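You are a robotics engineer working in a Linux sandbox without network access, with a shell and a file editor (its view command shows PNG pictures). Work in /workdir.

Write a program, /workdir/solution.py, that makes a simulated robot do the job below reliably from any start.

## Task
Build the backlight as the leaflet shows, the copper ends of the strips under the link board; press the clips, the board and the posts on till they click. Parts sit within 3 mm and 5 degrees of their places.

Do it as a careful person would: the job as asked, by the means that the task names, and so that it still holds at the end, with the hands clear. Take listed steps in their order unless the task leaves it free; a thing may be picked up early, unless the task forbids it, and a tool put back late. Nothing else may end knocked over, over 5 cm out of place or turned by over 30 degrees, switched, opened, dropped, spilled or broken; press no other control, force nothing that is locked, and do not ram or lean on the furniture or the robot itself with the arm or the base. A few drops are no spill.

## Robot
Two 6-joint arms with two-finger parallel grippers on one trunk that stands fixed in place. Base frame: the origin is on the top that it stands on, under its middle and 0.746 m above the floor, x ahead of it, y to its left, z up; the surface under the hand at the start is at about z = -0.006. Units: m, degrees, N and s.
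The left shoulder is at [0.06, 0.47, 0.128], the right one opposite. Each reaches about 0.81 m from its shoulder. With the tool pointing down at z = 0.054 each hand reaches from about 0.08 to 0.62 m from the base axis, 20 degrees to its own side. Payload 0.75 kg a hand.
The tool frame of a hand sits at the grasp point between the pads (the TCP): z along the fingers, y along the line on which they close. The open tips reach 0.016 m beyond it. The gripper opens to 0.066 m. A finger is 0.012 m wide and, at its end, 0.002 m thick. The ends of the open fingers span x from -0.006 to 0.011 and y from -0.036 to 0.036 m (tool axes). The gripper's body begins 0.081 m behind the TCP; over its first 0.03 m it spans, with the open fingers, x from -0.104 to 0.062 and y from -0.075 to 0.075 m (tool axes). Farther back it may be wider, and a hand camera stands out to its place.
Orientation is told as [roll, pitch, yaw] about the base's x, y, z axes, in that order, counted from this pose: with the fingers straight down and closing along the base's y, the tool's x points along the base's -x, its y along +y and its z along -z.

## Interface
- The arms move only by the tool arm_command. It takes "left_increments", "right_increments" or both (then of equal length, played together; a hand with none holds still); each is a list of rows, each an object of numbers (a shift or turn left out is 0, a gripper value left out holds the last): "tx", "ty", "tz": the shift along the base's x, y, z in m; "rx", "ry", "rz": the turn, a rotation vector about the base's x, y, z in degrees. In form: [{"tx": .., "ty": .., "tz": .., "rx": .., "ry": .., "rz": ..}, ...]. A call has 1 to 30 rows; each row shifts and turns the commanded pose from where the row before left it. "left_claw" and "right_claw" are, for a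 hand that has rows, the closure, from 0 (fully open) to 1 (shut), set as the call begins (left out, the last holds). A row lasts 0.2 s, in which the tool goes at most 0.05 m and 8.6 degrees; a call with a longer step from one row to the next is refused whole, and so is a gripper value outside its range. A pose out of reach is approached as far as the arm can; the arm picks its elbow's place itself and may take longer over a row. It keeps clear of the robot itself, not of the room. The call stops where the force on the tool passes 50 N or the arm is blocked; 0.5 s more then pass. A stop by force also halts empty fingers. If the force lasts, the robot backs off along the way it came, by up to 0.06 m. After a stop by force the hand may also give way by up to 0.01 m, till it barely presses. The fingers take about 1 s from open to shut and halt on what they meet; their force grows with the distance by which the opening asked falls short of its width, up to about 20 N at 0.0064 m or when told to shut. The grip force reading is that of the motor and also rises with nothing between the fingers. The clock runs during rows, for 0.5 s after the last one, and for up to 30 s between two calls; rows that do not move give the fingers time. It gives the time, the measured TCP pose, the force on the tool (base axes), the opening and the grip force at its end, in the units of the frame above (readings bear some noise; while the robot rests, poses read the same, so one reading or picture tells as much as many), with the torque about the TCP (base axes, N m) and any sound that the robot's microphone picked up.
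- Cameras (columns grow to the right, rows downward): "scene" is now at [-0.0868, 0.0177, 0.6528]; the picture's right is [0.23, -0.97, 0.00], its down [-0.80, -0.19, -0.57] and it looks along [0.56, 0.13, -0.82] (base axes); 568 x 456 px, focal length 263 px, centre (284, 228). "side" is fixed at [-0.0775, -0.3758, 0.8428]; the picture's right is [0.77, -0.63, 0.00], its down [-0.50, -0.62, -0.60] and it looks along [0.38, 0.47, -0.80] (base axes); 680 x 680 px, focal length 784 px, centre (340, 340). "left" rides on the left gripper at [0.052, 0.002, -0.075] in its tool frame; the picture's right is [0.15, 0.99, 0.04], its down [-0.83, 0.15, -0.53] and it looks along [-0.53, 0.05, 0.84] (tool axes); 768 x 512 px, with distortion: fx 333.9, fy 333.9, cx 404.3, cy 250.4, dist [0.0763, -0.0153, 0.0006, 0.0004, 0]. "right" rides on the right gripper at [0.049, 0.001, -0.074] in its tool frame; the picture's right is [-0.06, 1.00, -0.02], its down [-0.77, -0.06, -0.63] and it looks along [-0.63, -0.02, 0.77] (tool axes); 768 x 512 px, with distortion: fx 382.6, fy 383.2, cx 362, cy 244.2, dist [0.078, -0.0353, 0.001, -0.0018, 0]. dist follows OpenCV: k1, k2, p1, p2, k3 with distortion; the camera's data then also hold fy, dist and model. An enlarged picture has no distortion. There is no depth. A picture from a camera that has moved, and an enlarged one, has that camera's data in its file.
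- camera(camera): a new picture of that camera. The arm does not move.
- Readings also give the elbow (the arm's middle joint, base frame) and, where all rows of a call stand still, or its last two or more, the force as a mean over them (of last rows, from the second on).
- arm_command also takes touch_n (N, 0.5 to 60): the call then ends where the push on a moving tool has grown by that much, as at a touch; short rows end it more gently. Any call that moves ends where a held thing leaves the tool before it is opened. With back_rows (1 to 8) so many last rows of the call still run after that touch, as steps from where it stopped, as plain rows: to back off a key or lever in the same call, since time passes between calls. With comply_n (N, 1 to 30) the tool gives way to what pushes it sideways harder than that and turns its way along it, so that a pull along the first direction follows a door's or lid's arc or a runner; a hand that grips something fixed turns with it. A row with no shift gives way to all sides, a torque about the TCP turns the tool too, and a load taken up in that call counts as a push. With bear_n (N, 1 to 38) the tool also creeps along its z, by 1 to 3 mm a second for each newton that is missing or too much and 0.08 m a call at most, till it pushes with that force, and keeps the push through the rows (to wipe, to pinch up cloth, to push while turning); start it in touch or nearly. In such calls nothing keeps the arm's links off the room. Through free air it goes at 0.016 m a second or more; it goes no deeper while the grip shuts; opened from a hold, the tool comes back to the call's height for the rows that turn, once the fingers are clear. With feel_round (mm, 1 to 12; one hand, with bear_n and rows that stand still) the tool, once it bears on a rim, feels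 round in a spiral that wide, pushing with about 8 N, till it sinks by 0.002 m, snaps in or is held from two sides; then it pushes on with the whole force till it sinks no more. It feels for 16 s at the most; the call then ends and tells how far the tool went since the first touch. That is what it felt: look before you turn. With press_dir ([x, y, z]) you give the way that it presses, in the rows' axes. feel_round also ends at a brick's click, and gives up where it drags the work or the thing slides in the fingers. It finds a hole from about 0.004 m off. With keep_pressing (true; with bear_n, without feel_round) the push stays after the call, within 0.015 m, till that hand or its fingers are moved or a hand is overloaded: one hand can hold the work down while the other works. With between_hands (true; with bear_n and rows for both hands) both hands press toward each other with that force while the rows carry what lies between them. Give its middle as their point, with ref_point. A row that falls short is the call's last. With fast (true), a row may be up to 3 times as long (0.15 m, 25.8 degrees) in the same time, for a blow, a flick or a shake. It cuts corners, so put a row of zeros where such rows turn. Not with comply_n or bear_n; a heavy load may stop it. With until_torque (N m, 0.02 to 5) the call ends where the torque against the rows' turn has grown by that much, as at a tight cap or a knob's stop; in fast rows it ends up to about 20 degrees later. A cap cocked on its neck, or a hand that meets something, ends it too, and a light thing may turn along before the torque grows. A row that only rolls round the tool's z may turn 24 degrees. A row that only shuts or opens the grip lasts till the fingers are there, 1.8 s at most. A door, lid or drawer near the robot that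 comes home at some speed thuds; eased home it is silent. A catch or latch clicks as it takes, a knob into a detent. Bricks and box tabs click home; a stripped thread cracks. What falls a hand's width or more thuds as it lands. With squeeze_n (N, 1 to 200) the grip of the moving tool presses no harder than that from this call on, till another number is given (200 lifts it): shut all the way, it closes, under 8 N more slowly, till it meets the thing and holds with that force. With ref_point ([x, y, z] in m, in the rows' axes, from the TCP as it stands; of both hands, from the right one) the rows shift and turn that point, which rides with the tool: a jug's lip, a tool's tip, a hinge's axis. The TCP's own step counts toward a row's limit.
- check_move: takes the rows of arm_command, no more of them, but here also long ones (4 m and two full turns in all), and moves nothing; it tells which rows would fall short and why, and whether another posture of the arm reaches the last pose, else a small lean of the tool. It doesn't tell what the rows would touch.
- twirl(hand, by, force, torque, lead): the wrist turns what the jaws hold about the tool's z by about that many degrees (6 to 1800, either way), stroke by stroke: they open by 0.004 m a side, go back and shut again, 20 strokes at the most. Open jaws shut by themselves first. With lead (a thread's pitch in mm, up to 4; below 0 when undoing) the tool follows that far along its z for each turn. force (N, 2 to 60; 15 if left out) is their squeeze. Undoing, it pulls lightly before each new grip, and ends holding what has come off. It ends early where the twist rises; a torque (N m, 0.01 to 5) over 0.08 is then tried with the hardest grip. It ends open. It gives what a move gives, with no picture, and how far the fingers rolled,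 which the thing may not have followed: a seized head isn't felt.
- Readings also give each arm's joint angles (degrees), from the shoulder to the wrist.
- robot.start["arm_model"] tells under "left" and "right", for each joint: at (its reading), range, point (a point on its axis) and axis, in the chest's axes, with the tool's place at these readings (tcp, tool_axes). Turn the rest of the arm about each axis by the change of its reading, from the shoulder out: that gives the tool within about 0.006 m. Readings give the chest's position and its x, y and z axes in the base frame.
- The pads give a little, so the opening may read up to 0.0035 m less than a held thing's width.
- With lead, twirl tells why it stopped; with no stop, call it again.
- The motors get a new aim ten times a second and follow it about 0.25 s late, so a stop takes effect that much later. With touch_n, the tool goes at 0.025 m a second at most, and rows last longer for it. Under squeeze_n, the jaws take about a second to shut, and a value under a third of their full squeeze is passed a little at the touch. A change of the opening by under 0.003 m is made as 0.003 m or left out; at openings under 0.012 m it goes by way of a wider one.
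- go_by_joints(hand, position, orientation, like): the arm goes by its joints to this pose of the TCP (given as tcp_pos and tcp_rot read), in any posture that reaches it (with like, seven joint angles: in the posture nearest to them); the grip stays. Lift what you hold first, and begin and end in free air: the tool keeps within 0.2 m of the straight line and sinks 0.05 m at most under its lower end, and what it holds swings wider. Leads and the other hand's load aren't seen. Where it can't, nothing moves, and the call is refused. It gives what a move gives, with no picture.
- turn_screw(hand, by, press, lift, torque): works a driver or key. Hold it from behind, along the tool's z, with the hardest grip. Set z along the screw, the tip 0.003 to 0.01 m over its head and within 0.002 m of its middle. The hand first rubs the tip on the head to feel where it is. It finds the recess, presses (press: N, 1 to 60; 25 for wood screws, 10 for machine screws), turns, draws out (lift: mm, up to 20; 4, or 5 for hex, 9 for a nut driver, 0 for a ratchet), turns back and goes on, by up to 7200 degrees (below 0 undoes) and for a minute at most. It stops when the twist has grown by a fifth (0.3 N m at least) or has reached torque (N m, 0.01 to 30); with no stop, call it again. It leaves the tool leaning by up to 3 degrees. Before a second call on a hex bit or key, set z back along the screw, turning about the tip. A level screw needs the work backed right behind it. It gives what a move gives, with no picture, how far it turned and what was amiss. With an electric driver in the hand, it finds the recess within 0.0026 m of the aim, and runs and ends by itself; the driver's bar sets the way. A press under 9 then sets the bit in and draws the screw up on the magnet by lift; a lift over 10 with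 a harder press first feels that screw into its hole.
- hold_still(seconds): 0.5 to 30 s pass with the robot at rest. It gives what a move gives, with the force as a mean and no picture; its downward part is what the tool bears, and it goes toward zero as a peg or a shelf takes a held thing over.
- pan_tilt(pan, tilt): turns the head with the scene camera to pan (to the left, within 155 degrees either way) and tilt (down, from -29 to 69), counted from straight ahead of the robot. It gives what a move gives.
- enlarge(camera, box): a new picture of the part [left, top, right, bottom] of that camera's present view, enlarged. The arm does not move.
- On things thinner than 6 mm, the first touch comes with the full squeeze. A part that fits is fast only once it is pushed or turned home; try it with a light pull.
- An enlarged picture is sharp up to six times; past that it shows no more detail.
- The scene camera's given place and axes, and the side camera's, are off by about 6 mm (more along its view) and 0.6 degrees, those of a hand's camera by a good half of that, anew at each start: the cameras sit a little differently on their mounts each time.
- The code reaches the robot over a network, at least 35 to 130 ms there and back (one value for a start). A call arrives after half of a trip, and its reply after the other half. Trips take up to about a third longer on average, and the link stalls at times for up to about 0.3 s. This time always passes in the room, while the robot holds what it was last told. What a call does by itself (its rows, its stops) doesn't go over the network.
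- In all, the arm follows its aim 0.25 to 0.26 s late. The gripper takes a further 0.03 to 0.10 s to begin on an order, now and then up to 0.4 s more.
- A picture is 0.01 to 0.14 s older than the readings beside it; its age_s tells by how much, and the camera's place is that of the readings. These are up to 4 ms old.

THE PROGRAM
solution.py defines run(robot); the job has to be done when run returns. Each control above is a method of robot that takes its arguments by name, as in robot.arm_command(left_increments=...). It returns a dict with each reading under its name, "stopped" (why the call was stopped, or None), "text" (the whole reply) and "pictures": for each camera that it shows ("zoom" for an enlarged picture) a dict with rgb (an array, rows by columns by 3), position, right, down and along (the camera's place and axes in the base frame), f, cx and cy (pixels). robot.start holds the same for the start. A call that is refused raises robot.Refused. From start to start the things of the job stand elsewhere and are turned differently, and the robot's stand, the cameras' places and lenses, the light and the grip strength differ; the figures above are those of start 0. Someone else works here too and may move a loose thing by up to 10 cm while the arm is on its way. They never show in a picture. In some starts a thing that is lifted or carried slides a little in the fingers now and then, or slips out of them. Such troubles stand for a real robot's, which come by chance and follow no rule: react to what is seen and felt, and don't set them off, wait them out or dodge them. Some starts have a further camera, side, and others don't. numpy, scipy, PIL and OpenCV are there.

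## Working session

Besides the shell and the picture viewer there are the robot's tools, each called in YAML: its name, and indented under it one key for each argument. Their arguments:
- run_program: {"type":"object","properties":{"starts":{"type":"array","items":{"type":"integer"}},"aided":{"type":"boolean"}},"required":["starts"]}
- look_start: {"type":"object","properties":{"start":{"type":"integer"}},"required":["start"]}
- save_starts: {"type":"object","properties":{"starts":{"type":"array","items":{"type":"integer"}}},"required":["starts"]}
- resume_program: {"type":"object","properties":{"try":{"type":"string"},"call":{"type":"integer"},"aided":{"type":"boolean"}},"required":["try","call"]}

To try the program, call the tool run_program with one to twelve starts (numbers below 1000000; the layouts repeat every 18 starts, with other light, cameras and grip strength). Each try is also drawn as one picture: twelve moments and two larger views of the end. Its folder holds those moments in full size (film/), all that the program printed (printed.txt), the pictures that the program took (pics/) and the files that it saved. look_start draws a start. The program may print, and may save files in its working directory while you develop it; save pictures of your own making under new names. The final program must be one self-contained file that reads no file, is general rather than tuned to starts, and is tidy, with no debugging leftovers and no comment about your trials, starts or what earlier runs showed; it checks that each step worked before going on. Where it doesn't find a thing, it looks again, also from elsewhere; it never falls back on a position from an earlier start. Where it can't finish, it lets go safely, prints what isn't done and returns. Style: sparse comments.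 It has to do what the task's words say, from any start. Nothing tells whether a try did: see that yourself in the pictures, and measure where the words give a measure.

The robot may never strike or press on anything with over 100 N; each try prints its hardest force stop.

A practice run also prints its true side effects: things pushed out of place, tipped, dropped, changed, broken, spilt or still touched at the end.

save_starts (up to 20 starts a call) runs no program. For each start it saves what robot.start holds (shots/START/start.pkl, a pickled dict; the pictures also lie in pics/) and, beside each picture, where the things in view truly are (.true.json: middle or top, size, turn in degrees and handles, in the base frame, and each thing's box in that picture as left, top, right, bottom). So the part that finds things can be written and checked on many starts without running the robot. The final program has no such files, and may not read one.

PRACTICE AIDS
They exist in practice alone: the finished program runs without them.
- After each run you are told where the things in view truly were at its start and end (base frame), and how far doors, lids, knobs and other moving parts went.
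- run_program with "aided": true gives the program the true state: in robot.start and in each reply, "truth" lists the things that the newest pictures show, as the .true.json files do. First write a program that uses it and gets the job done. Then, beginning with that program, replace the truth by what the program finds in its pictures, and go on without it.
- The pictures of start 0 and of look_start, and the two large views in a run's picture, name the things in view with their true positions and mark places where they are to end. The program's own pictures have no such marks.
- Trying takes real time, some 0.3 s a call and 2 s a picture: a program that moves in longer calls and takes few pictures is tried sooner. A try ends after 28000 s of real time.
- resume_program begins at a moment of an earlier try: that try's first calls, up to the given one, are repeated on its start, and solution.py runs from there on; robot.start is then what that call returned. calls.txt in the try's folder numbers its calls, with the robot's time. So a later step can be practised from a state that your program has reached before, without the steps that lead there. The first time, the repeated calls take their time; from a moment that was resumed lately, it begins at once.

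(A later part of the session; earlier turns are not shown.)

```bash
cd /workdir && cat src/c_parts.py src/d_arm.py
```

```text
from b_vision import *
# ---------------------------------------------------------------- shapes (mm, at nominal size)

def lathe(profile, x=0.0, y=0.0, sides=32):
    angles = np.arange(sides) * 2 * np.pi / sides
    return np.array([(x + r * np.cos(a), y + r * np.sin(a), z) for r, z in profile for a in angles]) * MM


def block(xs, ys, zs):
    return np.array(list(itertools.product(xs, ys, zs)), float) * MM


def lattice(solid, spacing):
    """Points throughout a solid's bounding box."""
    ticks = [np.linspace(a, b, 1 + int(np.ceil((b - a) / (spacing * MM)))) for a, b in zip(solid.min(0), solid.max(0))]
    return np.stack(np.meshgrid(*ticks), -1).reshape(-1, 3)


def box_gap(points, solid):
    return norm(np.maximum(np.maximum(solid.min(0) - points, points - solid.max(0)), 0), axis=1).min(initial=1.0)


def fence(corners, height):
    """Points along a closed polygon."""
    return np.vstack([np.linspace(np.r_[a[:2], height], np.r_[b[:2], height], 2 + int(norm(b - a) / (5 * MM)))
                      for a, b in zip(corners, np.roll(corners, 1, 0))])


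def fingers(opening, *heights):
    """Both fingers between two heights over their tips, in the tool's frame."""
    return [np.vstack([block((-2 - 0.36 * h, 8 + 0.196 * h), side * (opening / MM / 2 + vec(0.1 * h, 1.55 + 0.45 * h)),
                             [16 - h]) for h in heights]) for side in (1, -1)]


def gripper(opening):
    """As much of it as the hand's own camera sees."""
    roots = [block((-20, 19.5), side * (opening / MM / 2 + vec(8, 62)), (-39, -70)) for side in (1, -1)]
    return fingers(opening, 0, 55, 80) + roots


PINCH = vec(3, 0, 13) * MM
RIBS = (-66, 0, 66)
RIB_PINS = (-60, 80)
POST_PINS = ((-60, 33), (-20, -33), (20, 33), (60, -33), (100, 33))
STUDS = ((-130, -33), (-130, 33))
LENSES = (-95, -25, 45, 115)
UPRIGHT, LYING, INVERTED = 0, 1, 2


def posture(T):
    return int(round(lean(T) / (90 * DEG)))


class Kind:
    """A sort of part. Its frame lies under its middle, z up as fitted. It is pinched at `handle`, along its y;
    `stroke` is the way from the top of its pins to its seat, `crown` the height at which it is pressed."""

    def __init__(self, name, scale, looks, handle, width, stroke, crown):
        self.name, self.round = name, name in ("clip", "post")
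        self.looks = [look._replace(solids=[s * scale for s in look.solids], covers=[s * scale for s in look.covers])
                      for look in looks]
        self.silhouette = self.looks[:1] if self.round else self.looks
        self.solids = [solid for look in self.silhouette for solid in look.solids]
        self.corners = np.vstack([solid[::4] if len(solid) > 8 else lattice(solid, 9) for solid in self.solids])
        self.handle, self.width, self.stroke, self.crown = (np.multiply(size, MM * scale)
                                                            for size in (handle, width, stroke, crown))

    def resting(self, R, point, level):
        """The pose with these axes that has the handle over a point and touches a level."""
        return pose(np.r_[point[:2] - (R @ self.handle)[:2], level - (self.corners @ R[2]).min()], R)

    def spun(self, T, angle):
        """T turned about the vertical through the handle."""
        middle = apply(T, self.handle)
        return pose(middle, turn(0, 0, angle)) @ pose(-middle) @ T

    def colour(self, view, detail):
        """Where a picture has the colour that gives such a part away."""
        if self.name == "strip":
            return opened(view.copper > 0.2, 2 * MM * detail)
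        if self.name == "board":
            return np.float32(view.green > 0.12)
        if self.name == "clip":
            return opened(view.plain & (relief(view.soot, 32 * MM * detail) > 0.22), 5 * MM * detail)
        return np.float32(view.plain & (view.white > np.log(115)))

    def match(self, view, poses, radius):
        """The pose near one of these that a close view bears out best, and the share of its outline that shows."""
        def refined(T):
            tilt = 0.3 if self.round and posture(T) != LYING else 2
            return fit_outline(view, T, self.silhouette, freedom(3, 3, 1, tilt, tilt, 5),
                               reaches(view, T, 2.5, 1.5, 1, 0.6, 0.6))

        fits = [refined(T) for _, T in search(view, self.silhouette, poses, radius)[:4]]
        return refined(max(fits, key=lambda fit: fit[1])[0])

    def attitudes(self, yaws, close_up=False):
        """The ways it can rest: upright, on a side, upside down. From afar a clip's two ends look alike."""
        if self.name == "strip":
            return [turn(0, 0, yaw) for yaw in yaws]
        if self.round:
            ends = [np.eye(3), DOWNWARD] if close_up and self.name == "clip" else [np.eye(3)]
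            return ends + [turn(0, 0, yaw) @ turn(0, np.pi / 2, 0) for yaw in yaws]
        return [turn(0, 0, yaw) @ turn(0, tip * DEG, 0) for tip in (0, 94, -94, 180) for yaw in yaws]


def make_kinds(scale):
    bar = block((-138, 142), (-9, 9), (0, 2))
    lenses = [lathe([(8, 2), (8, 6), (6, 9), (1.4, 10.4)], x) for x in LENSES]
    strip = [Look([bar] + lenses, "white", 0.06, True),
             Look([block((-135.4, -118.3), (y - 2.7, y + 2.7), [2]) for y in (-4, 4)], "copper", 0.08, covers=lenses),
             Look([lathe([(2.45, 2)], x) for x in RIB_PINS], "black", 0.1, covers=lenses),
             Look([lathe([(1.4, 10.4)], x) for x in LENSES], "yellow", 0.1)]
    clip = [Look([lathe([(6.4, 0), (6.4, 10.7)]), lathe([(7.5, 10.7), (7.5, 14.3), (6.9, 14.8)])], "soot", 0.08)]
    cone = lathe([(4.3, 11.4), (1.2, 28)])
    post = [Look(solids, "white", 0.04, True) for solids in (
        [lathe([(7, 0), (7, 11.4)]), cone], [lathe([(6.9, 11.4)]), cone], [cone], [lathe([(1.2, 28)])])]
    plate = block((-9, 9), (-78, 78), (7.4, 9))
    connector = block((-7.8, 7.8), (-13, 13), (9, 23))
    contacts = [block((-5, 5), (y - 8, y + 8), (1, 7.4)) for y in RIBS]
    board = [Look([plate] + [lathe([(8.2, 0), (8.2, 9)], 0, y) for _, y in STUDS], "green", 0.05,
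                  covers=[connector] + contacts),
             Look([connector] + contacts, "white", 0.08, covers=[plate]),
             Look([block((-4, 4), (-10, 10), [23])] + [lathe([(2.25, 9)], 0, y) for _, y in STUDS], "black", 0.1,
                  covers=[connector, plate])]
    return [Kind("strip", scale, strip, handle=(10, 0, 0), width=18, stroke=9, crown=0),
            Kind("clip", scale, clip, handle=(0, 0, 8), width=15, stroke=7, crown=14.8),
            Kind("board", scale, board, handle=(0, 0, 16), width=26, stroke=10.6, crown=23),
            Kind("post", scale, post, handle=(0, 0, 7), width=14, stroke=7, crown=11.4)]


def pin(x, y, foot, top):
    return lathe([(1.7, foot), (1.7, top - 1.15), (1.2, top)], x, y, 16)


class Seat:
    """Where a part belongs in the pan, the pins that it covers, and the marks that show before and after."""

    def __init__(self, kind, scale, place, pins, before, after=()):
        self.kind, self.T = kind, pose(vec(*place) * MM * scale)
        self.filled = self.home = False
        self.failures = self.presses = 0
        self.pins = [solid * scale for solid in pins]
        self.before, self.after = (np.reshape(marks, (-1, 3)) * MM * scale for marks in (before, after))


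class Pan:
    """Its frame lies on the middle of its floor, with the link end at -x."""

    def __init__(self, scale, T):
        self.scale, self.T = scale, T
        self.floor = 7 * MM * scale
        self.shell = block((-170, 170), (-105, 105), (-7, 19)) * scale
        self.kinds = strip, clip, board, post = make_kinds(scale)
        studs = [solid for x, y in STUDS for solid in (lathe([(4.5, 0), (4.5, 7.6)], x, y), pin(x, y, 7.6, 18.2))]
        self.seats = (
            [Seat(strip, scale, (0, y, 6), [], (), [(x, y, 16.5) for x in LENSES]) for y in RIBS]
            + [Seat(clip, scale, (x, y, 8), [pin(x, y, 6, 15)], (x, y, 11), (x, y, 16)) for x in RIB_PINS for y in RIBS]
            + [Seat(board, scale, (-130, 0, 7.6), studs, [(x, y, 5.5) for x, y in STUDS])]
            + [Seat(post, scale, (x, y, 0), [pin(x, y, 0, 7)], (x, y, 3.5)) for x, y in POST_PINS])

    def open_seats(self, kind):
        return [seat for seat in self.seats if seat.kind is kind and not seat.filled]

    def wanting(self, kind):
        return [seat for seat in self.seats if seat.kind is kind and not seat.home]

    @property
    def marks(self):
        return np.vstack([seat.after if seat.filled else seat.before for seat in self.seats])

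    def pins(self, *seats):
        """The look of these seats' pins, as far as they stand out of the strips."""
        strips = [seat.T[1, 3] for seat in self.seats[:3] if seat.filled]
        return Look([np.maximum(solid, (-1, -1, seat.T[2, 3] * (solid[0, 1] in strips)))
                     for seat in seats for solid in seat.pins], "yellow", 0.1)

    def guides(self, seat):
        """The seats of the pins that a part goes onto; a strip shares them with its clips."""
        return [seat] if seat.pins else [other for other in self.seats[3:9] if other.T[1, 3] == seat.T[1, 3]]

    def is_bare(self, view, T, seat):
        """Whether nothing but the hand hides the seat's pins."""
        inside = (view.mask(T, self.pins(seat).solids) > 0) & (view.hidden == 0)
        return not inside.any() or (view.yellow[inside] > 0.15).mean() > 0.45

    @property
    def looks(self):
        fitted = [seat.kind.looks[-1]._replace(solids=[apply(seat.T, solid) for solid in seat.kind.looks[-1].solids])
                  for seat in self.seats if seat.filled and len(seat.after)]
        return [self.pins(*(seat for seat in self.seats if not seat.filled))] + fitted

    def landmarks(self, view):
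        """Pixels of what may be pins, lens dots and clips."""
        gold, area = spots(view.yellow, 0.22)
        size = area / view.resolution(view.on_level(gold, self.T[2, 3])) ** 2 / MM ** 2
        gold = gold[(size > 2.5) & (size < 250)]
        dark, area = spots(opened(view.black > -np.log(95), 3), 0.5)
        size = area / view.resolution(view.on_level(dark, self.T[2, 3] + 15 * MM)) ** 2 / MM ** 2
        pixels = np.vstack([gold, dark[(size > 130) & (size < 480)]])
        return pixels[view.shows(pixels, 6)]

    def locate(self, view, spin, slack):
        """The pan's pose as this view has it, or None."""
        pixels = self.landmarks(view)
        T = constellation(view, self.T, self.marks, pixels, spin)
        T, found = fit_marks(view, T, self.marks, pixels, slack, vec(9, 6, 3, 2) * MM)
        return fit_outline(view, T, self.looks, slack, (3, 3, 2, 2))[0] if found.sum() >= 6 else None

    def confirm(self, view, expected, slack, least):
        """The pan's pose from a close view that shows only a few marks."""
        T, found = fit_marks(view, expected, self.marks, self.landmarks(view), slack, vec(9, 6, 3, 2) * MM)
        shown = view.shows(view.project(apply(T, self.marks)), 12).sum()
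        if found.sum() < max(min(least, shown), 0.55 * (shown - 1)):
            raise Setback("the pan is not where it was")
        return fit_outline(view, T, self.looks, slack, (4, 3, 2, 2), expected)[0]

    def move(self, T, level):
        self.T = pose((*T[:2, 3], level), turn(0, 0, heading(T[:, 0])))
from c_parts import *
# ---------------------------------------------------------------- arms

DEAD_BAND = vec(0.3, 0.65, 0.5, 0.08, 0.08, 0.2) * DEG
STIFFNESS = vec(100, 250, 250, 50, 100, 30)
DETOUR = vec(0, 0.55, 0, 0, 0, 0) * DEG
FULL_OPENING = 66 * MM
TOUCH_FORCE = 6.5
ROW_KEYS = ("tx", "ty", "tz", "rx", "ry", "rz")
LIKELY_ERRORS = np.r_[vec(0.7, 0.5, 0.5, 2, 1, 2.5) * DEG, vec(8, 8, 8) * MM, freedom(1, 1, 1, 0.3, 0.3, 0.3)]


class Arm:
    """Moves one hand in spite of joint friction. Poses are true ones; only `q` holds readings."""

    def __init__(self, robot, name):
        self.robot, self.name = robot, name
        self.kin = Kinematics(robot.start["arm_model"][name], np.array(robot.start["chest position"]))
        self.home = pose((0.27, 1.1 * self.kin.shoulder[1], 0.2), attitude(0))
        self.errors, self.sightings = np.zeros(15), []
        self.lead = np.zeros(6)
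        self.clicks = 0
        self.load = self.held = None
        self.note(robot.start)
        self.lens = View(robot.start["pictures"][name])
        self.mount = self.camera = inv(self.tool) @ self.lens.T

    def note(self, reply):
        R = Rotation.from_euler("xyz", reply[self.name + "_tcp_rot"], degrees=True).as_matrix()
        self.q = self.kin.inverse(pose(reply[self.name + "_tcp_pos"], R @ DOWNWARD))
        self.force = np.array(reply[self.name + "_ft_force"])
        self.width = reply[self.name + "_gripper_width"]

    def pose_at(self, q, errors=None):
        """The errors are those of the joints' zeros, of the arm's place and of the fingers on the wrist."""
        e = self.errors if errors is None else errors
        return pose(e[6:9]) @ self.kin.forward(q + e[:6]) @ nudged(np.eye(4), e[9:])

    def angles(self, T):
        e = self.errors
        return self.kin.inverse(pose(-e[6:9]) @ T @ inv(nudged(np.eye(4), e[9:]))) - e[:6]

    @property
    def tool(self):
        return self.pose_at(self.q)

    @property
    def touches(self):
        return self.force[2] > TOUCH_FORCE

    def learn(self, T):
        """Takes note that the tool has been seen to be at T."""
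        self.sightings.append((self.q, T))
        scatter = freedom(0.5, 0.5, 0.5, 0.2, 0.2, 0.1)

        def misfit(e):
            return np.concatenate([offset(seen, self.pose_at(q, e)) / scatter for q, seen in self.sightings]
                                  + [e / LIKELY_ERRORS])

        self.errors = least_squares(misfit, self.errors, x_scale=LIKELY_ERRORS, loss="soft_l1", f_scale=2.5).x

    def follow(self, angles, **options):
        aims = [self.kin.forward(q) for q in angles]
        steps = [offset(b, a) for a, b in zip(aims, aims[1:])]
        rows = [dict(zip(ROW_KEYS, map(float, np.r_[s[:3], s[3:] / DEG]))) for s in steps]
        for i in range(0, len(rows), 30):
            reply = self.robot.arm_command(**{self.name + "_increments": rows[i:i + 30]}, **options)
            self.note(reply)
            self.clicks += sum(str(reply.get("heard")).count(sound) for sound in ("snap", "click"))
            if reply["stopped"]:
                self.lead = np.zeros(6)
                raise Setback(reply["stopped"])

    def path(self, q0, goal):
        """Joint angles along a straight line, as a function of the share of the way."""
        q1 = self.angles(goal)
        p0, p1 = self.kin.forward(q0)[:3, 3], self.kin.forward(q1)[:3, 3]
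        return lambda t: self.kin.inverse(pose(p0 + t * (p1 - p0), self.kin.forward(q0 + t * (q1 - q0))))

    def travel(self, *goals, speed=0.035):
        """Straight, eased moves. `lead` is how far each joint's command runs ahead of the joint."""
        aims, q = [self.q + self.lead], self.q
        for goal in goals:
            along = self.path(q, goal)
            coarse = [self.kin.forward(along(t)) for t in np.linspace(0, 1, 9)]
            way = 8 * np.abs([offset(b, a) for a, b in zip(coarse, coarse[1:])]).max(0)
            pace = np.r_[0.5, np.ones(int(max(norm(way[:3]) / speed, norm(way[3:]) / (7 * DEG)))), 0.5, 0.2]
            for t in np.cumsum(pace) / pace.sum():
                step, q = along(t) - q, along(t)
                self.lead = np.clip(self.lead + 8 * step, -DEAD_BAND, DEAD_BAND)
                aims.append(q + self.lead)
        self.follow(aims + aims[-1:])

    def descend(self, goal):
        """Across first, then down."""
        over = raised(goal, max(0, -self.way_to(goal)[2]))
        self.travel(over, goal, speed=15 * MM)

    def jacobian(self):
        here = self.tool
        return np.array([offset(self.pose_at(self.q + 1e-5 * d), here) / 1e-5 for d in np.eye(6)]).T

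    def bear(self, force):
        """Leads the joints on so far that a resting tool pushes down with about this force."""
        torque = -force * self.jacobian()[2]
        lead = torque / STIFFNESS + DEAD_BAND * np.sign(torque) * vec(0, 1, 1, 0, 0, 0)
        aim = self.q + lead
        self.follow(list(np.linspace(self.q + self.lead, aim, 4)) + [aim])
        self.lead = aim - self.q

    def push(self, most, give):
        """Bears down harder and harder, till something clicks or gives way."""
        self.bear(3)
        start = self.tool
        for force in range(8, most + 1, 5):
            if self.clicks or norm(self.force) > 40 or norm(self.way_to(start)[:3]) > give:
                break
            self.bear(force)
            if force > 30 and not self.clicks and norm(self.force) < 40:
                self.stir(2.5 * MM)
        self.bear(0)

    def creep(self, step, joints, axes, free=True):
        """Makes a small step with the given joints. The shoulder's detour keeps it from being ignored."""
        q0, J = self.q, self.jacobian()
        change = np.zeros(6)
        change[joints] = np.linalg.solve(J[np.ix_(axes, joints)], step[axes])
        lead = np.where(np.abs(change) > 0.03 * DEG, np.sign(change) * DEAD_BAND, 0.5 * self.lead)
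        aim = q0 + change + lead
        self.follow([q0 + self.lead, aim - np.copysign(DETOUR, lead), aim, aim, aim])
        went = self.q - q0
        lead += change - went
        slid = (free and not self.touches) & ((np.abs(went) > 0.12 * DEG) | (np.abs(lead) > DEAD_BAND))
        self.lead = np.where(slid, 0.5 * (lead + np.sign(np.where(change, change, lead)) * DEAD_BAND), lead)

    def sink(self, goal):
        """A step down that something may block. The shoulder's arc crosses the upright through the goal early on."""
        step, arc = self.way_to(goal), self.jacobian()[:3, 1]
        step[2] = max(step[2], -5 * MM)
        step[:2] += arc[:2] / arc[2] * min(step[2] + 2 * MM, 0)
        self.creep(step, [1, 3, 4, 5], [0, 1, 2, 5], free=False)

    def land(self, goal):
        """Sinks till it is there or blocked, and gives the height that is left."""
        heights = [np.inf, -self.way_to(goal)[2]]
        for _ in range(7):
            self.sink(raised(goal, -1.5 * MM))
            heights.append(-self.way_to(goal)[2])
            if heights[-1] < 1.5 * MM or self.touches or heights[-3] - heights[-1] < 1.5 * MM:
                break
        return heights[-1]

    def stir(self, radius):
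        """Circles once with the wrist, while the arm goes on pushing as it does."""
        aim, J = self.q + self.lead, self.jacobian()[np.ix_([0, 1, 5], [3, 4, 5])]
        circle = [aim + np.r_[0, 0, 0, np.linalg.solve(J, radius * vec(np.cos(a), np.sin(a), 0))] - DETOUR * (i % 2)
                  for i, a in enumerate(np.linspace(0, 2 * np.pi, 18))]
        self.follow([aim] + circle + [aim, aim])
        self.lead = aim - self.q

    def way_to(self, goal):
        return offset(goal @ pose(PINCH), self.tool @ pose(PINCH))

    def settle(self, goal, across=1.0 * MM, height=1.2 * MM, yaw=1.5 * DEG, tilt=2 * DEG, tries=8):
        """Closes the last millimetres, with as few of the big, sticky joints as will do. A touch ends it."""
        for _ in range(tries):
            e = self.way_to(goal)
            if self.touches and e[2] < 0:
                break
            if norm(e[3:5]) > tilt or norm(e[:2]) > 4 * MM:
                self.creep(e, [0, 1, 2, 3, 4, 5], [0, 1, 2, 3, 4, 5])
            elif abs(e[2]) > height:
                self.creep(e, [1, 3, 4, 5], [0, 1, 2, 5])
            elif norm(e[:2]) > across or abs(e[5]) > yaw:
                self.creep(0.75 * e, [3, 4, 5], [0, 1, 5])
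            else:
                break

    def grip(self, width):
        self.follow([self.q] * 2, **{self.name + "_claw": float(np.clip(1 - width / FULL_OPENING, 0, 1))})

    def look(self, points=None):
        """A picture from this hand, enlarged round the points if any, with the fingers blanked out."""
        box = np.r_[0, 0, self.lens.size]
        if points is not None:
            self.lens.T = self.tool @ self.camera
            uv = self.lens.project(points)
            low = np.clip(uv.min(0), 0, self.lens.size - 100)
            box = np.r_[low, np.clip(uv.max(0), low + 100, self.lens.size)]
        view = View(self.robot.enlarge(camera=self.name, box=[int(b) for b in box])["pictures"]["zoom"])
        self.q = self.kin.inverse(view.T @ inv(self.mount))
        view.T = self.tool @ self.camera
        view.hide(self.tool, gripper(self.width), round(0.5 * MM * view.resolution(self.tool[:3, 3])))
        return view

    def find_own_fingers(self):
        """Corrects the camera's place on the hand; the open fingers must stand against something light."""
        view = self.look(apply(self.tool, block((-25, 25), (-55, 55), [5])))
        view.T = self.mount
        view.hidden = view.mask(np.eye(4), fingers(self.width, 24, 60), 2)
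        T, share = fit_outline(view, np.eye(4), [Look(fingers(self.width, 0, 25), "dark", 0.15)],
                               freedom(3, 3, 3, 0.3, 0.3, 0.3), (50, 40, 30, 20, 12, 8, 5, 3, 3))
        if share < 0.6:
            raise Setback(f"the {self.name} camera does not show its fingers clearly")
        self.camera = inv(T) @ self.mount
```

```bash
cd /workdir && cat src/e_bench.py src/f_plan.py
```

```text
from d_arm import *
# ---------------------------------------------------------------- the bench, as the head camera sees it

TABLE = -6 * MM
TRAY_RIM = 9 * MM
WORK_AREA = block((50, 600), (-520, 620), (-20, 60))


class Part:
    def __init__(self, kind, T, score=1.0):
        self.kind, self.T, self.score = kind, T, score
        self.fumbles = 0

    @property
    def middle(self):
        return apply(self.T, self.kind.handle)


def brightest_line(view, image, point, span, slides):
    """Direction and origin of the brightest level line through a point."""
    yaws = np.arange(0, 360, 1.0) * DEG
    ways = np.c_[np.cos(yaws), np.sin(yaws), 0 * yaws]
    steps = slides[:, None] + np.linspace(*span, 40)
    glow = sample(image, view.project(point + ways[:, None, None] * steps[..., None])).mean(2)
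    i, j = np.unravel_index(np.argmax(glow + np.roll(glow, 1, 0) + np.roll(glow, -1, 0)), glow.shape)
    return yaws[i], point + slides[j] * ways[i]


def compactness(view, look, detail):
    """High where edges of all directions lie close together."""
    gx, gy, _ = cv2.split(view.slopes(look, 0.5 * MM * detail))
    xx, xy, yy = (cv2.GaussianBlur(image, (0, 0), 5 * MM * detail) for image in (gx * gx, gx * gy, gy * gy))
    return xx + yy - np.hypot(xx - yy, 2 * xy)


def find_leaflet(view):
    """Points on the leaning leaflet, found by the long edge at its foot."""
    x, slant, y = np.meshgrid(np.arange(0.38, 0.66, 0.003), np.arange(-0.4, 0.4, 0.015), np.arange(-0.5, 0.5, 0.008))
    lines = np.stack([x + slant * y, y, 0 * y + TABLE], -1).reshape(-1, y.shape[2], 3)
    step = np.roll(view.white, 2, 0) - np.roll(view.white, -2, 0)
    run = np.cumsum(sample((np.clip(step / 0.2, 0, 1) - 0.45) * (view.hidden == 0), view.project(lines)) - 0.1, 1)
    gain = run - np.minimum.accumulate(run, 1)
    i, end = np.unravel_index(np.argmax(gain), gain.shape)
    if gain[i, end] < 6:
        return []
    right, left = lines[i, np.argmin(run[i, :end])], lines[i, end]
    rise = 0.28 * UP + 0.09 * unit(np.cross(left - right, UP))
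    return [(np.linspace(left, right, 24) + np.linspace(0 * rise, rise, 20)[:, None]).reshape(-1, 3)]


def crossbars(tray):
    """Points on the two bars that the long tray has for the strips."""
    across, along = sorted((tray[1] - tray[0], tray[2] - tray[1]), key=norm)
    places = (-0.31, -0.29, 0.29, 0.31) if norm(along) > 1.52 * norm(across) else ()
    return [fence(tray.mean(0) + place * along + np.outer((-0.5, 0.5), across), TABLE + 13 * MM) for place in places]


class Bench:
    def __init__(self, robot, arms):
        self.robot, self.arms = robot, arms
        self.lift = np.zeros(3)
        self.pan = Pan(1.0, pose((0.3, 0.07, TABLE + 7 * MM)))
        self.trays, self.leaflet, self.loose, self.misses, self.phantoms = [], [], [], [], []
        self.furniture = self.wide = None
        mast = [lathe([(55, 0), (55, 25), (55, 50), (35, 75), (35, 100)] + [(28, z) for z in range(120, 320, 20)], sides=16)]
        for x, y, _ in (arm.kin.shoulder / MM for arm in arms):
            mast += [lattice(block((x - 200, x + 108), (y - 106, y + 106), [20]), 14),
                     lathe([(80, z) for z in range(20, 220, 25)], x, y)]
        self.stands = [solid + TABLE * UP for solid in mast]
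        self.walls = [lattice(block(*sides, (0, 400)), 50) for sides in (
            ((0, 720), [-620]), ((0, 720), [720]), ([720], (-620, 720)))]

    def aim(self):
        self.robot.pan_tilt(pan=0, tilt=58)
        self.wide = View(self.robot.camera(camera="scene")["pictures"]["scene"])

    def view(self, centre, half):
        uv = self.wide.project(centre + block((-1, 1), (-1, 1), [0]) / MM * vec(*half, 0))
        box = np.r_[np.maximum(uv.min(0), 0), np.minimum(uv.max(0), self.wide.size)]
        view = View(self.robot.enlarge(camera="scene", box=[int(b) for b in box])["pictures"]["zoom"])
        view.T = pose(view.T[:3, 3] + self.lift, view.T)
        view.hide(np.eye(4), self.stands + self.leaflet, 4)
        return view

    def in_pan(self, point, margin=0.0):
        return np.all(np.abs(apply(inv(self.pan.T), point)[:2]) < self.pan.shell.max(0)[:2] + margin)

    def levels(self, point, kind):
        """Heights on which a loose part may rest there, the likeliest first."""
        if kind.name == "strip":
            heights = (13, 0, 7, 20, 26)
        elif self.in_pan(point):
            heights = (7, 15)
        else:
            heights = [4 * any(cv2.pointPolygonTest(tray, tuple(point[:2] / MM), False) > 0 for tray in self.trays)]
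        return TABLE + vec(*heights) * MM * self.pan.scale

    def find_pan(self, measure=False):
        """Finds the pan by its pins. Unless its size is to be measured, that gives the camera's height."""
        for shift in ((0, 0), (0, -0.15), (0, 0.15), (0.1, 0), (-0.1, 0)):
            view = self.view(self.pan.T[:3, 3] + vec(*shift, 0), (0.21, 0.21))
            T = self.pan.locate(view, np.pi if measure else 60 * DEG, freedom(20, 20, 40, 0.3, 0.3, 4))
            if T is not None:
                break
        else:
            raise Setback("the pan is not to be seen")
        camera, floor = view.T[:3, 3], TABLE + self.pan.floor
        if measure:
            self.pan = Pan(self.pan.scale * (camera[2] - floor) / (camera[2] - T[2, 3]), T)
            T = pose(view.on_level(view.project(T[:3, 3]), floor), T)
        self.lift[2] += floor - T[2, 3]
        self.pan.move(T, floor)

    def patches(self, view, mask, close, clean):
        """Outlines, on the table, of the big patches in a mask."""
        detail = view.resolution(self.pan.T[:3, 3]) * MM
        mask = opened(-opened(-1.0 * (mask & (view.hidden == 0)), close * detail), clean * detail)
        contours = cv2.findContours(mask.astype(np.uint8), cv2.RETR_EXTERNAL, cv2.CHAIN_APPROX_NONE)[0]
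        return [view.on_level(contour[:, 0], TABLE + 4 * MM) for contour in contours]

    def find_furniture(self):
        """The trays, the leaning leaflet and whatever else lies about."""
        self.leaflet = []
        view = self.view(vec(0.33, 0.05, 0), (0.3, 0.58))
        view.hide(self.pan.T, [self.pan.shell], 2)
        x, y, _ = np.moveaxis(view.on_level(np.dstack(np.indices(view.hidden.shape)[::-1]), TABLE), -1, 0)
        view.hidden[(x < 0.03) | (x > 0.67) | (np.abs(y) > 0.75)] = 255
        rims = [cv2.minAreaRect(np.float32(patch[:, :2] / MM)) for patch in self.patches(view, opened(view.blue, 2) > 0.2, 34, 10)]
        self.trays = [cv2.boxPoints(rim) for rim in rims if min(rim[1]) > 90]
        points = self.stands + [fence(tray * MM, TABLE + TRAY_RIM) for tray in self.trays]
        view.hide(np.eye(4), points, 5)
        self.leaflet = find_leaflet(view)
        view.hide(np.eye(4), self.leaflet, 5)
        for patch in self.patches(view, (view.tint > 0.25) | (view.black > -np.log(80)), 10, 30):
            points += [patch[::4] + height * UP for height in (0.02, 0.04)]
        for tray in self.trays:
            points += crossbars(tray * MM)
        self.furniture = np.vstack(points + self.leaflet + self.walls)

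    def obstacles(self, *but):
        """Points on everything that a hand could meet."""
        pan = self.pan
        inside = [fence(pan.shell[[1, 3, 7, 5]], pan.shell[1, 2])]
        inside += [seat.before + 4 * MM * UP for seat in pan.seats if seat not in but]
        inside += [apply(seat.T, seat.kind.corners) for seat in pan.seats if seat.filled]
        return np.vstack([self.furniture, apply(pan.T, np.vstack(inside))]
                         + [apply(part.T, part.kind.corners) for part in self.loose if part not in but])

    def guesses(self, view, kind, pixel):
        point = view.on_level(pixel, TABLE + 10 * MM)
        scale, yaws = self.pan.scale, np.arange(0, 360, 15) * DEG
        if kind.name == "strip":
            point = view.on_level(pixel, TABLE + 14 * MM)
            white = relief(view.white, 28 * MM * view.resolution(point))
            yaw, point = brightest_line(view, white, point, vec(-110, 135) * MM * scale, vec(137) * MM * scale)
            yaws = yaw + np.arange(-2, 2.1, 0.5) * DEG
        elif kind.name == "board":
            green = cv2.blur(view.green, (5, 5))
            yaw, point = brightest_line(view, green, point, vec(-78, 78) * MM * scale, np.arange(0, 80, 3) * MM)
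            yaws = yaw + (90 + np.arange(-4.5, 5, 1.5)) * DEG
        return [kind.resting(R, view.on_level(view.project(point), level + kind.handle[2]), level)
                for R in kind.attitudes(yaws) for level in self.levels(point, kind)]

    def find_parts(self, view, kind):
        self.blank_out(view, kind)
        detail = view.resolution(view.on_level(view.size / 2, TABLE))
        colour = kind.colour(view, detail)
        evidence = colour.copy()
        if kind.round:
            evidence = np.minimum(3 * cv2.GaussianBlur(colour, (0, 0), 5 * MM * detail), 1.2)
            evidence *= compactness(view, kind.looks[0], detail)
        for _ in range(16 if kind.round else 8):
            glow = cv2.GaussianBlur(evidence * (view.hidden == 0), (0, 0), 4 * MM * detail)
            _, peak, _, pixel = cv2.minMaxLoc(glow)
            if peak < 0.1:
                break
            score, T = search(view, kind.silhouette, self.guesses(view, kind, vec(*pixel)), 13 * MM)[0]
            cv2.circle(evidence, pixel, int(10 * MM * detail), 0, -1)
            inside = colour[(view.mask(T, kind.solids, -1) > 0) & (view.hidden == 0)]
            alike = score > 0.5 and inside.sum() > 0.6 * len(inside) if kind.round else score > 0.3
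            if alike and box_gap(T[None, :3, 3], WORK_AREA) == 0:
                yield Part(kind, T, score)
            if alike and score > 0.6:
                view.hide(T, kind.solids, -1 if kind.round else 2)
                evidence[view.mask(T, kind.solids, 3) > 0] = 0

    def blank_out(self, view, kind):
        """Hides what is held, and what is fitted and could pass for a part of this kind."""
        known = [(arm.tool @ arm.held, arm.load.kind.solids) for arm in self.arms if arm.load]
        for seat in self.pan.seats:
            if seat.filled and (seat.kind is kind or kind.name == "post"):
                bar = seat.kind.name == "strip" and kind.round
                known.append((self.pan.T @ seat.T, seat.kind.solids[bar:]))
        for T, solids in known:
            view.hide(T, solids, round(1.5 * MM * view.resolution(T[:3, 3])))

    def trust(self, part):
        """A part's score, less something for each time that going there was in vain."""
        return part.score - 0.12 * sum(norm(point - part.middle) < 12 * MM for point in self.phantoms)

    def survey(self):
        """Looks for everything anew; the hands must be at home. What lies loose in the pan has moved with it."""
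        held, before = [arm.load for arm in self.arms if arm.load], self.pan.T
        seen = [part for part in self.loose if self.in_pan(part.middle) and part not in held]
        self.find_pan()
        self.find_furniture()
        for part in seen:
            part.T = self.pan.T @ inv(before) @ part.T
        strip, clip, board, post = self.pan.kinds
        for y in (-0.235, 0.07, 0.4):
            view = self.view(vec(0.32, y, 0), (0.25, 0.235))
            for kind in filter(self.pan.open_seats, (strip, board, clip, post)):
                seen += [part for part in self.find_parts(view, kind)
                         if part.score > 0.68 or kind is not post or not self.in_pan(part.middle, 10 * MM)]
        self.loose = held
        for part in sorted(seen, key=lambda part: part.kind.round - self.trust(part)):
            taken = any(norm(apply(other.T, other.kind.corners) - part.middle, axis=1).min() < 6 * MM
                        or norm(other.middle - part.middle) < 10 * MM for other in self.loose)
            wanted = len(self.of_kind(part.kind)) < len(self.pan.open_seats(part.kind))
            if wanted and not taken and self.trust(part) > (0.45 if part.kind.round else 0.25):
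                self.loose.append(part)

    def of_kind(self, kind):
        return [part for part in self.loose if part.kind is kind]
from e_bench import *
# ---------------------------------------------------------------- planning

BODY = [block((-104, 62), (-75, 75), (-111, -81)), block((-70, 62), (-55, 55), (-240, -111))]
JAW_ROOM = 9 * MM
YAWS = np.arange(0, 360, 15) * DEG

REGRIP_COST = 6

Step = namedtuple("Step", "action arm tool T seat", defaults=[None])


def body_gap(T, obstacles):
    points = apply(inv(T), obstacles)
    return min(min(box_gap(points, box), apply(T, box)[:, 2].min() - TABLE) for box in BODY)


def finger_gap(T, opening, obstacles):
    x, y, z = apply(inv(T), obstacles).T / MM
    h = np.clip(16 - z, 0, 100)
    beyond = [x - 8 - 0.2 * h, -2 - 0.36 * h - x, np.abs(y) - opening / MM / 2 - 1.6 - 0.45 * h, z - 16]
    return np.max(beyond, 0).min(initial=1000) * MM


def strain(arm, T):
    """How awkward a pose is for the joints; infinite if it is out of their range."""
    q = arm.angles(T) / DEG
    room = vec(q[2] - 28, 140 - q[2], 76 - q[1], 115 - abs(q[3]), q[4] - 20, 121 - q[4], 166 - abs(q[5]))
    return np.inf if room.min() < 0 else np.maximum(15 - room, 0).sum() / 5


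def stretch(arm, T):
    """The cost of fine work with a nearly straight arm, which follows small steps badly."""
    return 0.6 * max(62 - min(arm.angles(P)[2] for P in (T, T @ pose((-11 * MM, 0, 0)))) / DEG, 0)


def slant(T, R):
    return np.arccos(np.clip(-T[:3, 2] @ R[:3, 2], -1, 1))


def hand_on(kind, T, R):
    """Fingers that come at the board from the side keep to the connector's top, clear of the plate."""
    shift = 5.5 * MM * (slant(T, R) / (90 * DEG)) ** 1.5 * (kind.name == "board")
    return pose(apply(T, kind.handle + shift * UP) - R @ PINCH, R)


def backed(T, distance):
    return pose(T[:3, 3] - distance * T[:3, 2], T)


def pitch_in_hand(held):
    """The hand's pitch at which a part held like this is upright."""
    return np.arctan2(held[0, 2], -held[2, 2])


class Planner:
    """Finds a part's way onto a seat; it may be set down in between, to stand it up or for the other hand."""

    def __init__(self, bench, part):
        self.bench, self.part, self.kind = bench, part, part.kind
        self.seats = bench.pan.open_seats(part.kind)
        self.obstacles, self.all_but_pins = bench.obstacles(part), bench.obstacles(part, *self.seats)
        self.ground_plan = cKDTree(self.obstacles[:, :2])
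        shared = self.places(bench.arms, 10)
        self.spots = {arm: shared + self.places([arm], 3) for arm in bench.arms}

    def places(self, arms, count):
        """Free spots that these arms can reach, the roomiest and handiest first."""
        spots = lattice(block((90, 500), (-450, 450), [0]), 15)
        room = self.ground_plan.query(spots[:, :2])[0] / MM
        reach = np.max([norm((spots - arm.kin.shoulder)[:, :2], axis=1) for arm in arms], 0) / MM
        cost = np.maximum(60 - room, 0) + np.maximum(reach - 510, 0) + 0.1 * np.abs(reach - 380)
        chosen = []
        for i in np.argsort(cost):
            free = len(chosen) < count and room[i] > 20 and reach[i] < 620 and not self.bench.in_pan(spots[i])
            if free and all(norm(spots[i] - spot) > 28 * MM for _, spot in chosen):
                chosen.append((cost[i] / 10, spots[i]))
        return chosen

    def cost(self, arm, tool, fine=False):
        cost = strain(arm, tool)
        if cost == np.inf:
            return cost
        cost = max(cost, strain(arm, backed(tool, 30 * MM))) + stretch(arm, tool) * (1 if fine else 0.25)
        obstacles = self.all_but_pins if fine else self.obstacles
        near = obstacles[np.abs(obstacles - backed(tool, 0.1)[:3, 3]).max(1) < 0.17]
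        body = body_gap(tool, near) / MM
        jaws = finger_gap(tool, self.kind.width + JAW_ROOM, near) / MM
        return np.inf if body < 6 else cost + max(20 - body, 0) / 4 + max(5 - jaws, 0) + 2 * max(2 - jaws, 0)

    def tried(self, tool):
        return sum(norm(offset(tool, miss) / freedom(15, 15, 15, 8, 8, 40)) < 1 for miss in self.bench.misses)

    def takes(self, T):
        pitches = (0, 15, -15) if posture(T) == UPRIGHT else (0, 22, -22, 32, -32, 42, -42)
        if not self.kind.round:
            yaws = heading(T[:, 1]) + vec(-90, 90) * DEG
        else:
            yaws = heading(T[:, 2]) + YAWS[::12] if posture(T) == LYING else YAWS
        for yaw, pitch in itertools.product(yaws, pitches[:1] if self.kind.name == "strip" else pitches):
            tool = hand_on(self.kind, T, attitude(yaw, pitch * DEG))
            for arm in self.bench.arms if self.kind.round or slant(T, tool) < 96 * DEG else ():
                yield self.cost(arm, tool) + 4 * self.tried(tool), Step("take", arm, tool, T)

    def fits(self, arm, held):
        pitch = abs(pitch_in_hand(held))
        spins = YAWS if self.kind.round else YAWS[::24 if self.kind.name == "strip" else 12]
        for seat, spin in itertools.product(self.seats, spins if pitch < 25 * DEG else ()):
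            T = self.bench.pan.T @ seat.T @ pose(R=turn(0, 0, spin))
            tool = T @ inv(held)
            outward = tool[:3, 0] @ (tool - self.bench.pan.T)[:3, 3]
            cost = self.cost(arm, tool, True) + 10 * pitch + 1 + 8 * outward + 2 * seat.failures
            yield cost, Step("fit", arm, tool, T, seat)

    def presses(self):
        """A leaning hand presses with the lower edge of its fingertips."""
        crown = apply(self.part.T, self.kind.crown * UP)
        for arm, yaw, pitch in itertools.product(self.bench.arms, YAWS, (0, 15, -15, 25, -25)):
            R = attitude(yaw, pitch * DEG)
            tool = pose(crown - R @ vec(3 - 5 * np.sign(pitch), 0, 16) * MM, R)
            way = norm(offset(tool, arm.tool) / freedom(100, 100, 100, 90, 90, 90))
            cost = self.cost(arm, tool, True) + abs(pitch) / 3 + way + 4 * self.tried(tool)
            yield cost, Step("press", arm, tool, self.part.T)

    def puts(self, arm, held):
        """A part rights itself from a small lean, so the hand need not tip it all the way."""
        for rest, short in itertools.product((0, 90, -90), (0, 10, 20)):
            pitch = wrap(pitch_in_hand(held) + rest * DEG) / DEG
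            if not 20 * (short > 0) <= abs(pitch) - short <= 52:
                continue
            for yaw, (price, spot) in itertools.product(YAWS[::1 + self.kind.round], self.spots[arm]):
                level = min(self.bench.levels(spot, self.kind))
                landing, T = (self.kind.resting(attitude(yaw, angle * DEG) @ held[:3, :3], spot, level)
                              for angle in (pitch - np.sign(pitch) * short, pitch))
                cost = REGRIP_COST + price + short / 5 + self.cost(arm, landing @ inv(held))
                if cost < np.inf and self.ground_plan.query(apply(T, self.kind.corners)[:, :2])[0].min() > 10 * MM:
                    yield cost, Step("put", arm, landing @ inv(held), T)

    def outlook(self, step):
        """What tells the state after a step from other states, and how many regrips it needs at least."""
        if step.action == "take":
            held = inv(step.tool) @ step.T
            pitch = round(pitch_in_hand(held) / DEG)
            return (step.arm.name, pitch, self.kind.name == "strip" and held[1, 1] > 0), (abs(pitch) + 25) // 50
        shape = step.T[:3, 2:] if self.kind.round else step.T[:3]
        return tuple(np.round(shape.ravel(), 2)), posture(step.T)

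    def first_step(self):
        """The first step of the cheapest way, and that way's cost."""
        holding = [Step("take", arm, arm.tool, arm.tool @ arm.held) for arm in self.bench.arms if arm.load is self.part]
        queue, order, known = [(0, 0, 0, holding or [Step("put", None, None, self.part.T)])], itertools.count(1), set()
        while queue and len(known) < 250:
            _, _, spent, steps = heapq.heappop(queue)
            last = steps[-1]
            if last.action == "fit":
                return spent, steps[1]
            if self.outlook(last)[0] in known:
                continue
            known.add(self.outlook(last)[0])
            if last.action == "put":
                options = self.takes(last.T)
            elif steps is holding and self.part.fumbles > 1:
                known.clear()
                options = self.puts(last.arm, last.arm.held)
            else:
                held = inv(last.tool) @ last.T
                options = itertools.chain(self.fits(last.arm, held), self.puts(last.arm, held))
            for cost, step in options:
                if cost < np.inf:
                    total = spent + cost + REGRIP_COST * self.outlook(step)[1]
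                    heapq.heappush(queue, (total, next(order), spent + cost, steps + [step]))
        return np.inf, None
```

```bash
cd /workdir && cat exp/log.py exp/e8.py build.py sb.py t18.py t17.py g.sh ms.py
```

```text
import pickle,time,traceback,os,sys
np.set_printoptions(linewidth=200,formatter={'float':lambda x:'%.1f'%x})
_LOG=open('log.txt','w',buffering=1)
class S: arm=None;t=0;n=0;job=None;view=None;stack=[];truth=None
def P(*a): print('%4d %3d'%(S.t,S.n),*a,file=_LOG)
def fmt(e): return '%s%s'%(e[:3]/MM,e[3:]/DEG)
def say(tag,arm,put): P('  ',tag,fmt(offset(arm.tool,put)),'F',arm.force,'w%.1f'%(arm.width/MM))
_REC=open('rec.pkl','wb')
def rec(**k): pickle.dump(dict(k,n=S.n,t=S.t,where=list(S.stack)),_REC);_REC.flush()
class Spy:
    def __init__(s,r): s.r=r;s.start=r.start;s.Refused=r.Refused
    def __getattr__(s,name):
        def f(**k):
            r=getattr(s.r,name)(**k);S.n+=1;S.t=r.get('t',S.t)
            if r.get('truth'): rec(what='truth',truth=r['truth'])
            extra=[l for l in r['text'].split('\n') if not l.startswith(('t:','left_','right_','chest','head pan','left joints','right joints'))]
            if name=='arm_command':
                if extra: P('   TEXT',extra)
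                rec(what='cmd',k=k,r={a:b for a,b in r.items() if a not in('text','pictures','truth')})
            return r
        return f
def wrap_fn(owner,name,after=None,before=None):
    f=owner[name] if isinstance(owner,dict) else getattr(owner,name)
    def g(*a,**k):
        if before: before(*a,**k)
        S.stack.append(name)
        try: r=f(*a,**k)
        finally: S.stack.pop()
        if after: after(r,*a,**k)
        return r
    if isinstance(owner,dict): owner[name]=g
    else: setattr(owner,name,g)
def _kind(looks): return next((k.name for k in S.job.pan.kinds if k.looks[0].solids is looks[0].solids),'x')
def _search(r,view,looks,poses,radius):
    if 'survey' not in S.stack and 'hunt' not in S.stack: P('   search',_kind(looks),'%.2f'%r[0][0],fmt(offset(r[0][1],poses[len(poses)//2])))
def _fit(r,view,T,looks,fr,re,expected=None):
    if 'measure_hold' in S.stack: return S.sh.append(r[1])
    E=T if expected is None else expected;e=offset(r[0],E);A=S.arm or S.job.arms[0];R=turn(-np.pi/2,0,0) if 'measure_hold' in S.stack else A.tool[:3,:3].T
    P('   outline',S.stack[-1],_kind(looks),'%.2f'%r[1],fmt(np.r_[R@e[:3],R@e[3:]]))
    rec(what='outline',kind=_kind(looks),cam=view.T,T=r[0],T0=E,scale=S.job.pan.scale,tool=A.tool,w=A.width,pan=S.job.pan.T,share=r[1])
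def _marks(r,view,T,*a): P('   marks',r[1].sum(),fmt(offset(r[0],T)))
def _look(v,arm,*a): S.arm=arm;rec(what='look',arm=arm.name,cam=v.T,tool=arm.tool,w=arm.width,pan=S.job.pan.T,scale=S.job.pan.scale,held=arm.held,kind=arm.load and arm.load.kind.name,filled=[s.filled for s in S.job.pan.seats])
def _view(v,b,*a): rec(what='scene',cam=v.T,pan=b.pan.T,scale=b.pan.scale,filled=[s.filled for s in b.pan.seats],lift=b.lift.copy())
def _settle(r,arm,goal,**k): P('   settled',S.n-S.n0,fmt(offset(arm.tool,goal)))
wrap_fn(globals(),'search',_search);wrap_fn(globals(),'fit_outline',_fit);wrap_fn(globals(),'fit_marks',_marks)
wrap_fn(Arm,'look',_look);wrap_fn(Bench,'view',_view);wrap_fn(Arm,'settle',_settle,lambda *a,**k:setattr(S,'n0',S.n))
wrap_fn(Arm,'bear',lambda r,a,f:rec(what='bear',q=a.q,lead=a.lead,F=a.force,J=a.jacobian()))
wrap_fn(Arm,'creep');wrap_fn(Arm,'travel')
wrap_fn(Arm,'learn',lambda r,a,T:P('   learn',a.name,a.errors[:6]/DEG,a.errors[6:12]/MM,'res',fmt(offset(T,a.tool))))
wrap_fn(Bench,'survey',lambda r,b,*a,**k:P('SURVEY scale %.3f'%b.pan.scale,b.pan.T[:2,3]/MM,*['%s%d(%d,%d)%d'%(p.kind.name[0],posture(p.T),*p.middle[:2]/MM,p.score*100) for p in b.loose]))
wrap_fn(Job,'choose',lambda r,j,k:P('STEP',k.name,posture(r[0].T),r[1].action,r[1].arm.name,r[1].tool[:2,3]/MM,'pitch %d'%(np.arcsin(r[1].tool[2,0])/DEG),'q',r[1].arm.angles(r[1].tool)//DEG,'seat %d'%j.pan.seats.index(r[1].seat) if r[1].seat else ''))
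wrap_fn(Job,'take',lambda r,j,p,s:P('  took w%+.1f'%((s.arm.width-p.kind.width)/MM),s.arm.load is not None))
wrap_fn(Job,'fit',lambda r,j,p,s:P('FITTED',p.kind.name,s.seat.filled,s.seat.home))
wrap_fn(Job,'secure',lambda r,j,s:P('FITTED secure'),lambda j,s:P('STEP',s.kind.name,0,'secure - pitch 0'))
wrap_fn(Job,'is_seated',lambda r,*a:P('  seated',r))
wrap_fn(Pan,'is_bare',lambda r,*a:P('   bare',r))
wrap_fn(Job,'vantage',lambda r,j,a,s,T,sp:sp and P('   vantage',(inv(T)@r)[:3,3]/MM,'strain %.1f'%strain(a,r)))
wrap_fn(Job,'measure_hold',lambda r,j,a,v:(P('   hold',fmt(offset(a.held@pose(a.load.kind.handle),S.h@pose(a.load.kind.handle))),'%.2f %.2f'%(S.sh[0],max(S.sh[1:]))),rec(what='outline',kind=a.load.kind.name,cam=v.T,T=a.tool@a.held,T0=a.tool@S.h,scale=j.pan.scale)),lambda j,a,v:(setattr(S,'h',a.held),setattr(S,'sh',[])))
wrap_fn(Job,'engage',lambda r,j,a,T,*k:say('engaged %s'%r,a,T))
wrap_fn(Arm,'land',None,lambda a,T:setattr(S,'seat',T))
for _n in('sink','stir','bear'): wrap_fn(Arm,_n,lambda r,a,x,_n=_n:'add' in S.stack and say(_n+(' %d'%x if _n=='bear' else ''),a,S.seat))
for _n in [n for n,v in vars(Job).items() if callable(v) and v.__name__!='g' and n not in('__init__','persist','build')]: wrap_fn(Job,_n)
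_init=Setback.__init__
def _sb(self,*a): _init(self,*a);P('SETBACK',*a,S.stack)
Setback.__init__=_sb
_ji=Job.__init__
def _j(self,robot): S.job=self;_ji(self,Spy(robot))
Job.__init__=_j
_run=run
def run(robot):
    try: _run(robot)
    except Exception: P(traceback.format_exc());print('CRASH')
    print(''.join('x' if s.home else 'o' if s.filled else '.' for s in S.job.pan.seats),' '*2500)
import sys,re,glob
# build.py [extra files]: concatenates src/*.py (+ extras) into solution.py
out=[]
for f in sorted(glob.glob('src/*.py'))+sys.argv[1:]:
    t=re.sub(r'^from [a-z]_\w+ import \*\n','',open(f).read(),flags=re.M)
    out.append(t.strip('\n')+'\n')
open('solution.py','w').write('\n\n'.join(out))
compile(open('solution.py').read(),'solution.py','exec')
# sb.py RUN [starts]: outcome and setbacks
import sys,glob,re,itertools
for d in sorted(glob.glob(f'runs/{int(sys.argv[1]):03d}_start*'),key=lambda d:int(d.split('start')[1])):
    s=d.split('start')[1]
    if sys.argv[2:] and s not in sys.argv[2:]: continue
    L=open(d+'/log.txt').read().split('\n')
    print('==',s,'L%d'%(int(s)%18),' '.join(open(d+'/printed.txt').read().split())[:150])
    S=[(l.split()[1],re.sub(r"\(the readings.*|\['.*",'',l.split('SETBACK')[1]).strip()[:110]+'@'+''.join(re.findall(r"'(\w+)'\]",l))) for l in L if 'SETBACK' in l]
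    for k,g in itertools.groupby(S,key=lambda x:x[1]): print('   ',','.join(x[0] for x in g),k)
    for l in L:
        if 'heard' in l and 'snap' not in l: print('    ',l[:100])
# t18.py RUN [starts]: plans the whole job offline from the first logged survey
from show import *
def bench_at(d,i=0):
    s=int(d.split('start')[1])
    R=[r for r in records(d) if r['what']=='scene' and 'survey' in r['where']];g=[R[i-3:i+1] for i in range(3,len(R)) if i+1==len(R) or R[i+1]['n']>R[i]['n']+1][i]
    r=g[0];f=Fake(s%18,[picture(d,x['n']) for x in g]);B=Bench(f,[Arm(f,'left'),Arm(f,'right')]);B.wide=View(picture(d,r['n']));B.lift=r['lift'];B.pan=Pan(r['scale'],r['pan'])
    for a,b in zip(B.pan.seats,r['filled']): a.filled=b
    B.find_pan=lambda:0;B.survey();return B
if __name__=='__main__':
  for d in sorted(glob.glob(f'runs/{int(sys.argv[1]):03d}_start*')):
    s=d.split('start')[1]
    if sys.argv[2:] and s not in sys.argv[2:]: continue
    B=bench_at(d);o=[];t0=time.time()
    for k in B.pan.kinds:
        for p in B.of_kind(k):
            w=k.name[0]+str(posture(p.T))+':';at=p.middle[:2]/MM;h=heading(p.T[:,2])/DEG
            for n in range(9):
                c,m=Planner(B,p).first_step()
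                if m is None: w+='X(%d,%d,%d)'%(*at,h);break
                if m.action=='take': w+='%s%d'%(m.arm.name[0].upper(),c);m.arm.load=p;m.arm.held=inv(m.tool)@m.T
                else: m.arm.load=None
                p.T=m.T
                if m.action=='fit': m.seat.filled=True;break
            for a in B.arms: a.load=None
            B.loose.remove(p);o.append(w)
    print(s,'%.0fs'%(time.time()-t0),*o)
# replays logged surveys: all candidates with scores; * = not in the truth of the layout (first survey only)
from show import *
import json
for d in sorted(glob.glob(f'runs/{int(sys.argv[1]):03d}_start*')):
    s=int(d.split('start')[1])
    if sys.argv[2:] and str(s) not in sys.argv[2:]: continue
    R=[r for r in records(d) if r['what']=='scene' and 'survey' in r['where']];G=[R[i-3:i+1] for i in range(3,len(R)) if i+1==len(R) or R[i+1]['n']>R[i]['n']+1]
    truth=json.load(open(glob.glob(f'shots/{s%18}/pics/*side.true.json')[0])) if glob.glob(f'shots/{s%18}/pics/*side.true.json') else None
    for g in G[:1]+G[1:][-1:]:
        r=g[0];f=Fake(s%18,[picture(d,x['n']) for x in g]);B=Bench(f,[Arm(f,'left'),Arm(f,'right')]);B.wide=View(picture(d,r['n']));B.lift=r['lift'];B.pan=Pan(r['scale'],r['pan'])
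        for a,b in zip(B.pan.seats,r['filled']): a.filled=b
        B.find_pan=lambda:0;seen=[];fp=B.find_parts
        def spy(v,k):
            for p in fp(v,k): seen.append(p);yield p
        B.find_parts=spy;B.survey()
        rest=[p for p in seen if all(norm(p.middle-q.middle)>.012 for q in B.loose)]
        print(s,r['n'],'want',sum(not x for x in r['filled']),'got',len(B.loose),*['%s%d'%(p.kind.name[0],p.score*100) for p in sorted(B.loose,key=lambda p:p.kind.name)],'| rest',*['%s%d%s'%(p.kind.name[0],p.score*100,'!'*B.in_pan(p.middle).item()) for p in rest])
awk -v a=$3 -v b=$4 '$2>=a && $2<=b' runs/$(printf %03d $1)_start$2/log.txt | grep -v "TEXT\|marks\|outline survey\|vantage\|bare" | cut -c1-${5:-150}
# ms.py RUN cols scale START:n,n START:n ... -> v/a.png
import sys,subprocess,cv2
from dev import sheet
ims=[]
for a in sys.argv[4:]:
    s,ns=a.split(':');subprocess.run(['python3','show.py',sys.argv[1],s,*ns.split(','),'c=1']);im=cv2.imread('v/a.png');k=len(ns.split(','));h=im.shape[0]//k
    for i in range(k): x=im[i*h:i*h+h].copy();cv2.putText(x,s,(5,60),0,.9,(0,0,255),2);ims.append(x)
sheet(ims,int(sys.argv[2]),sc=float(sys.argv[3]))
```

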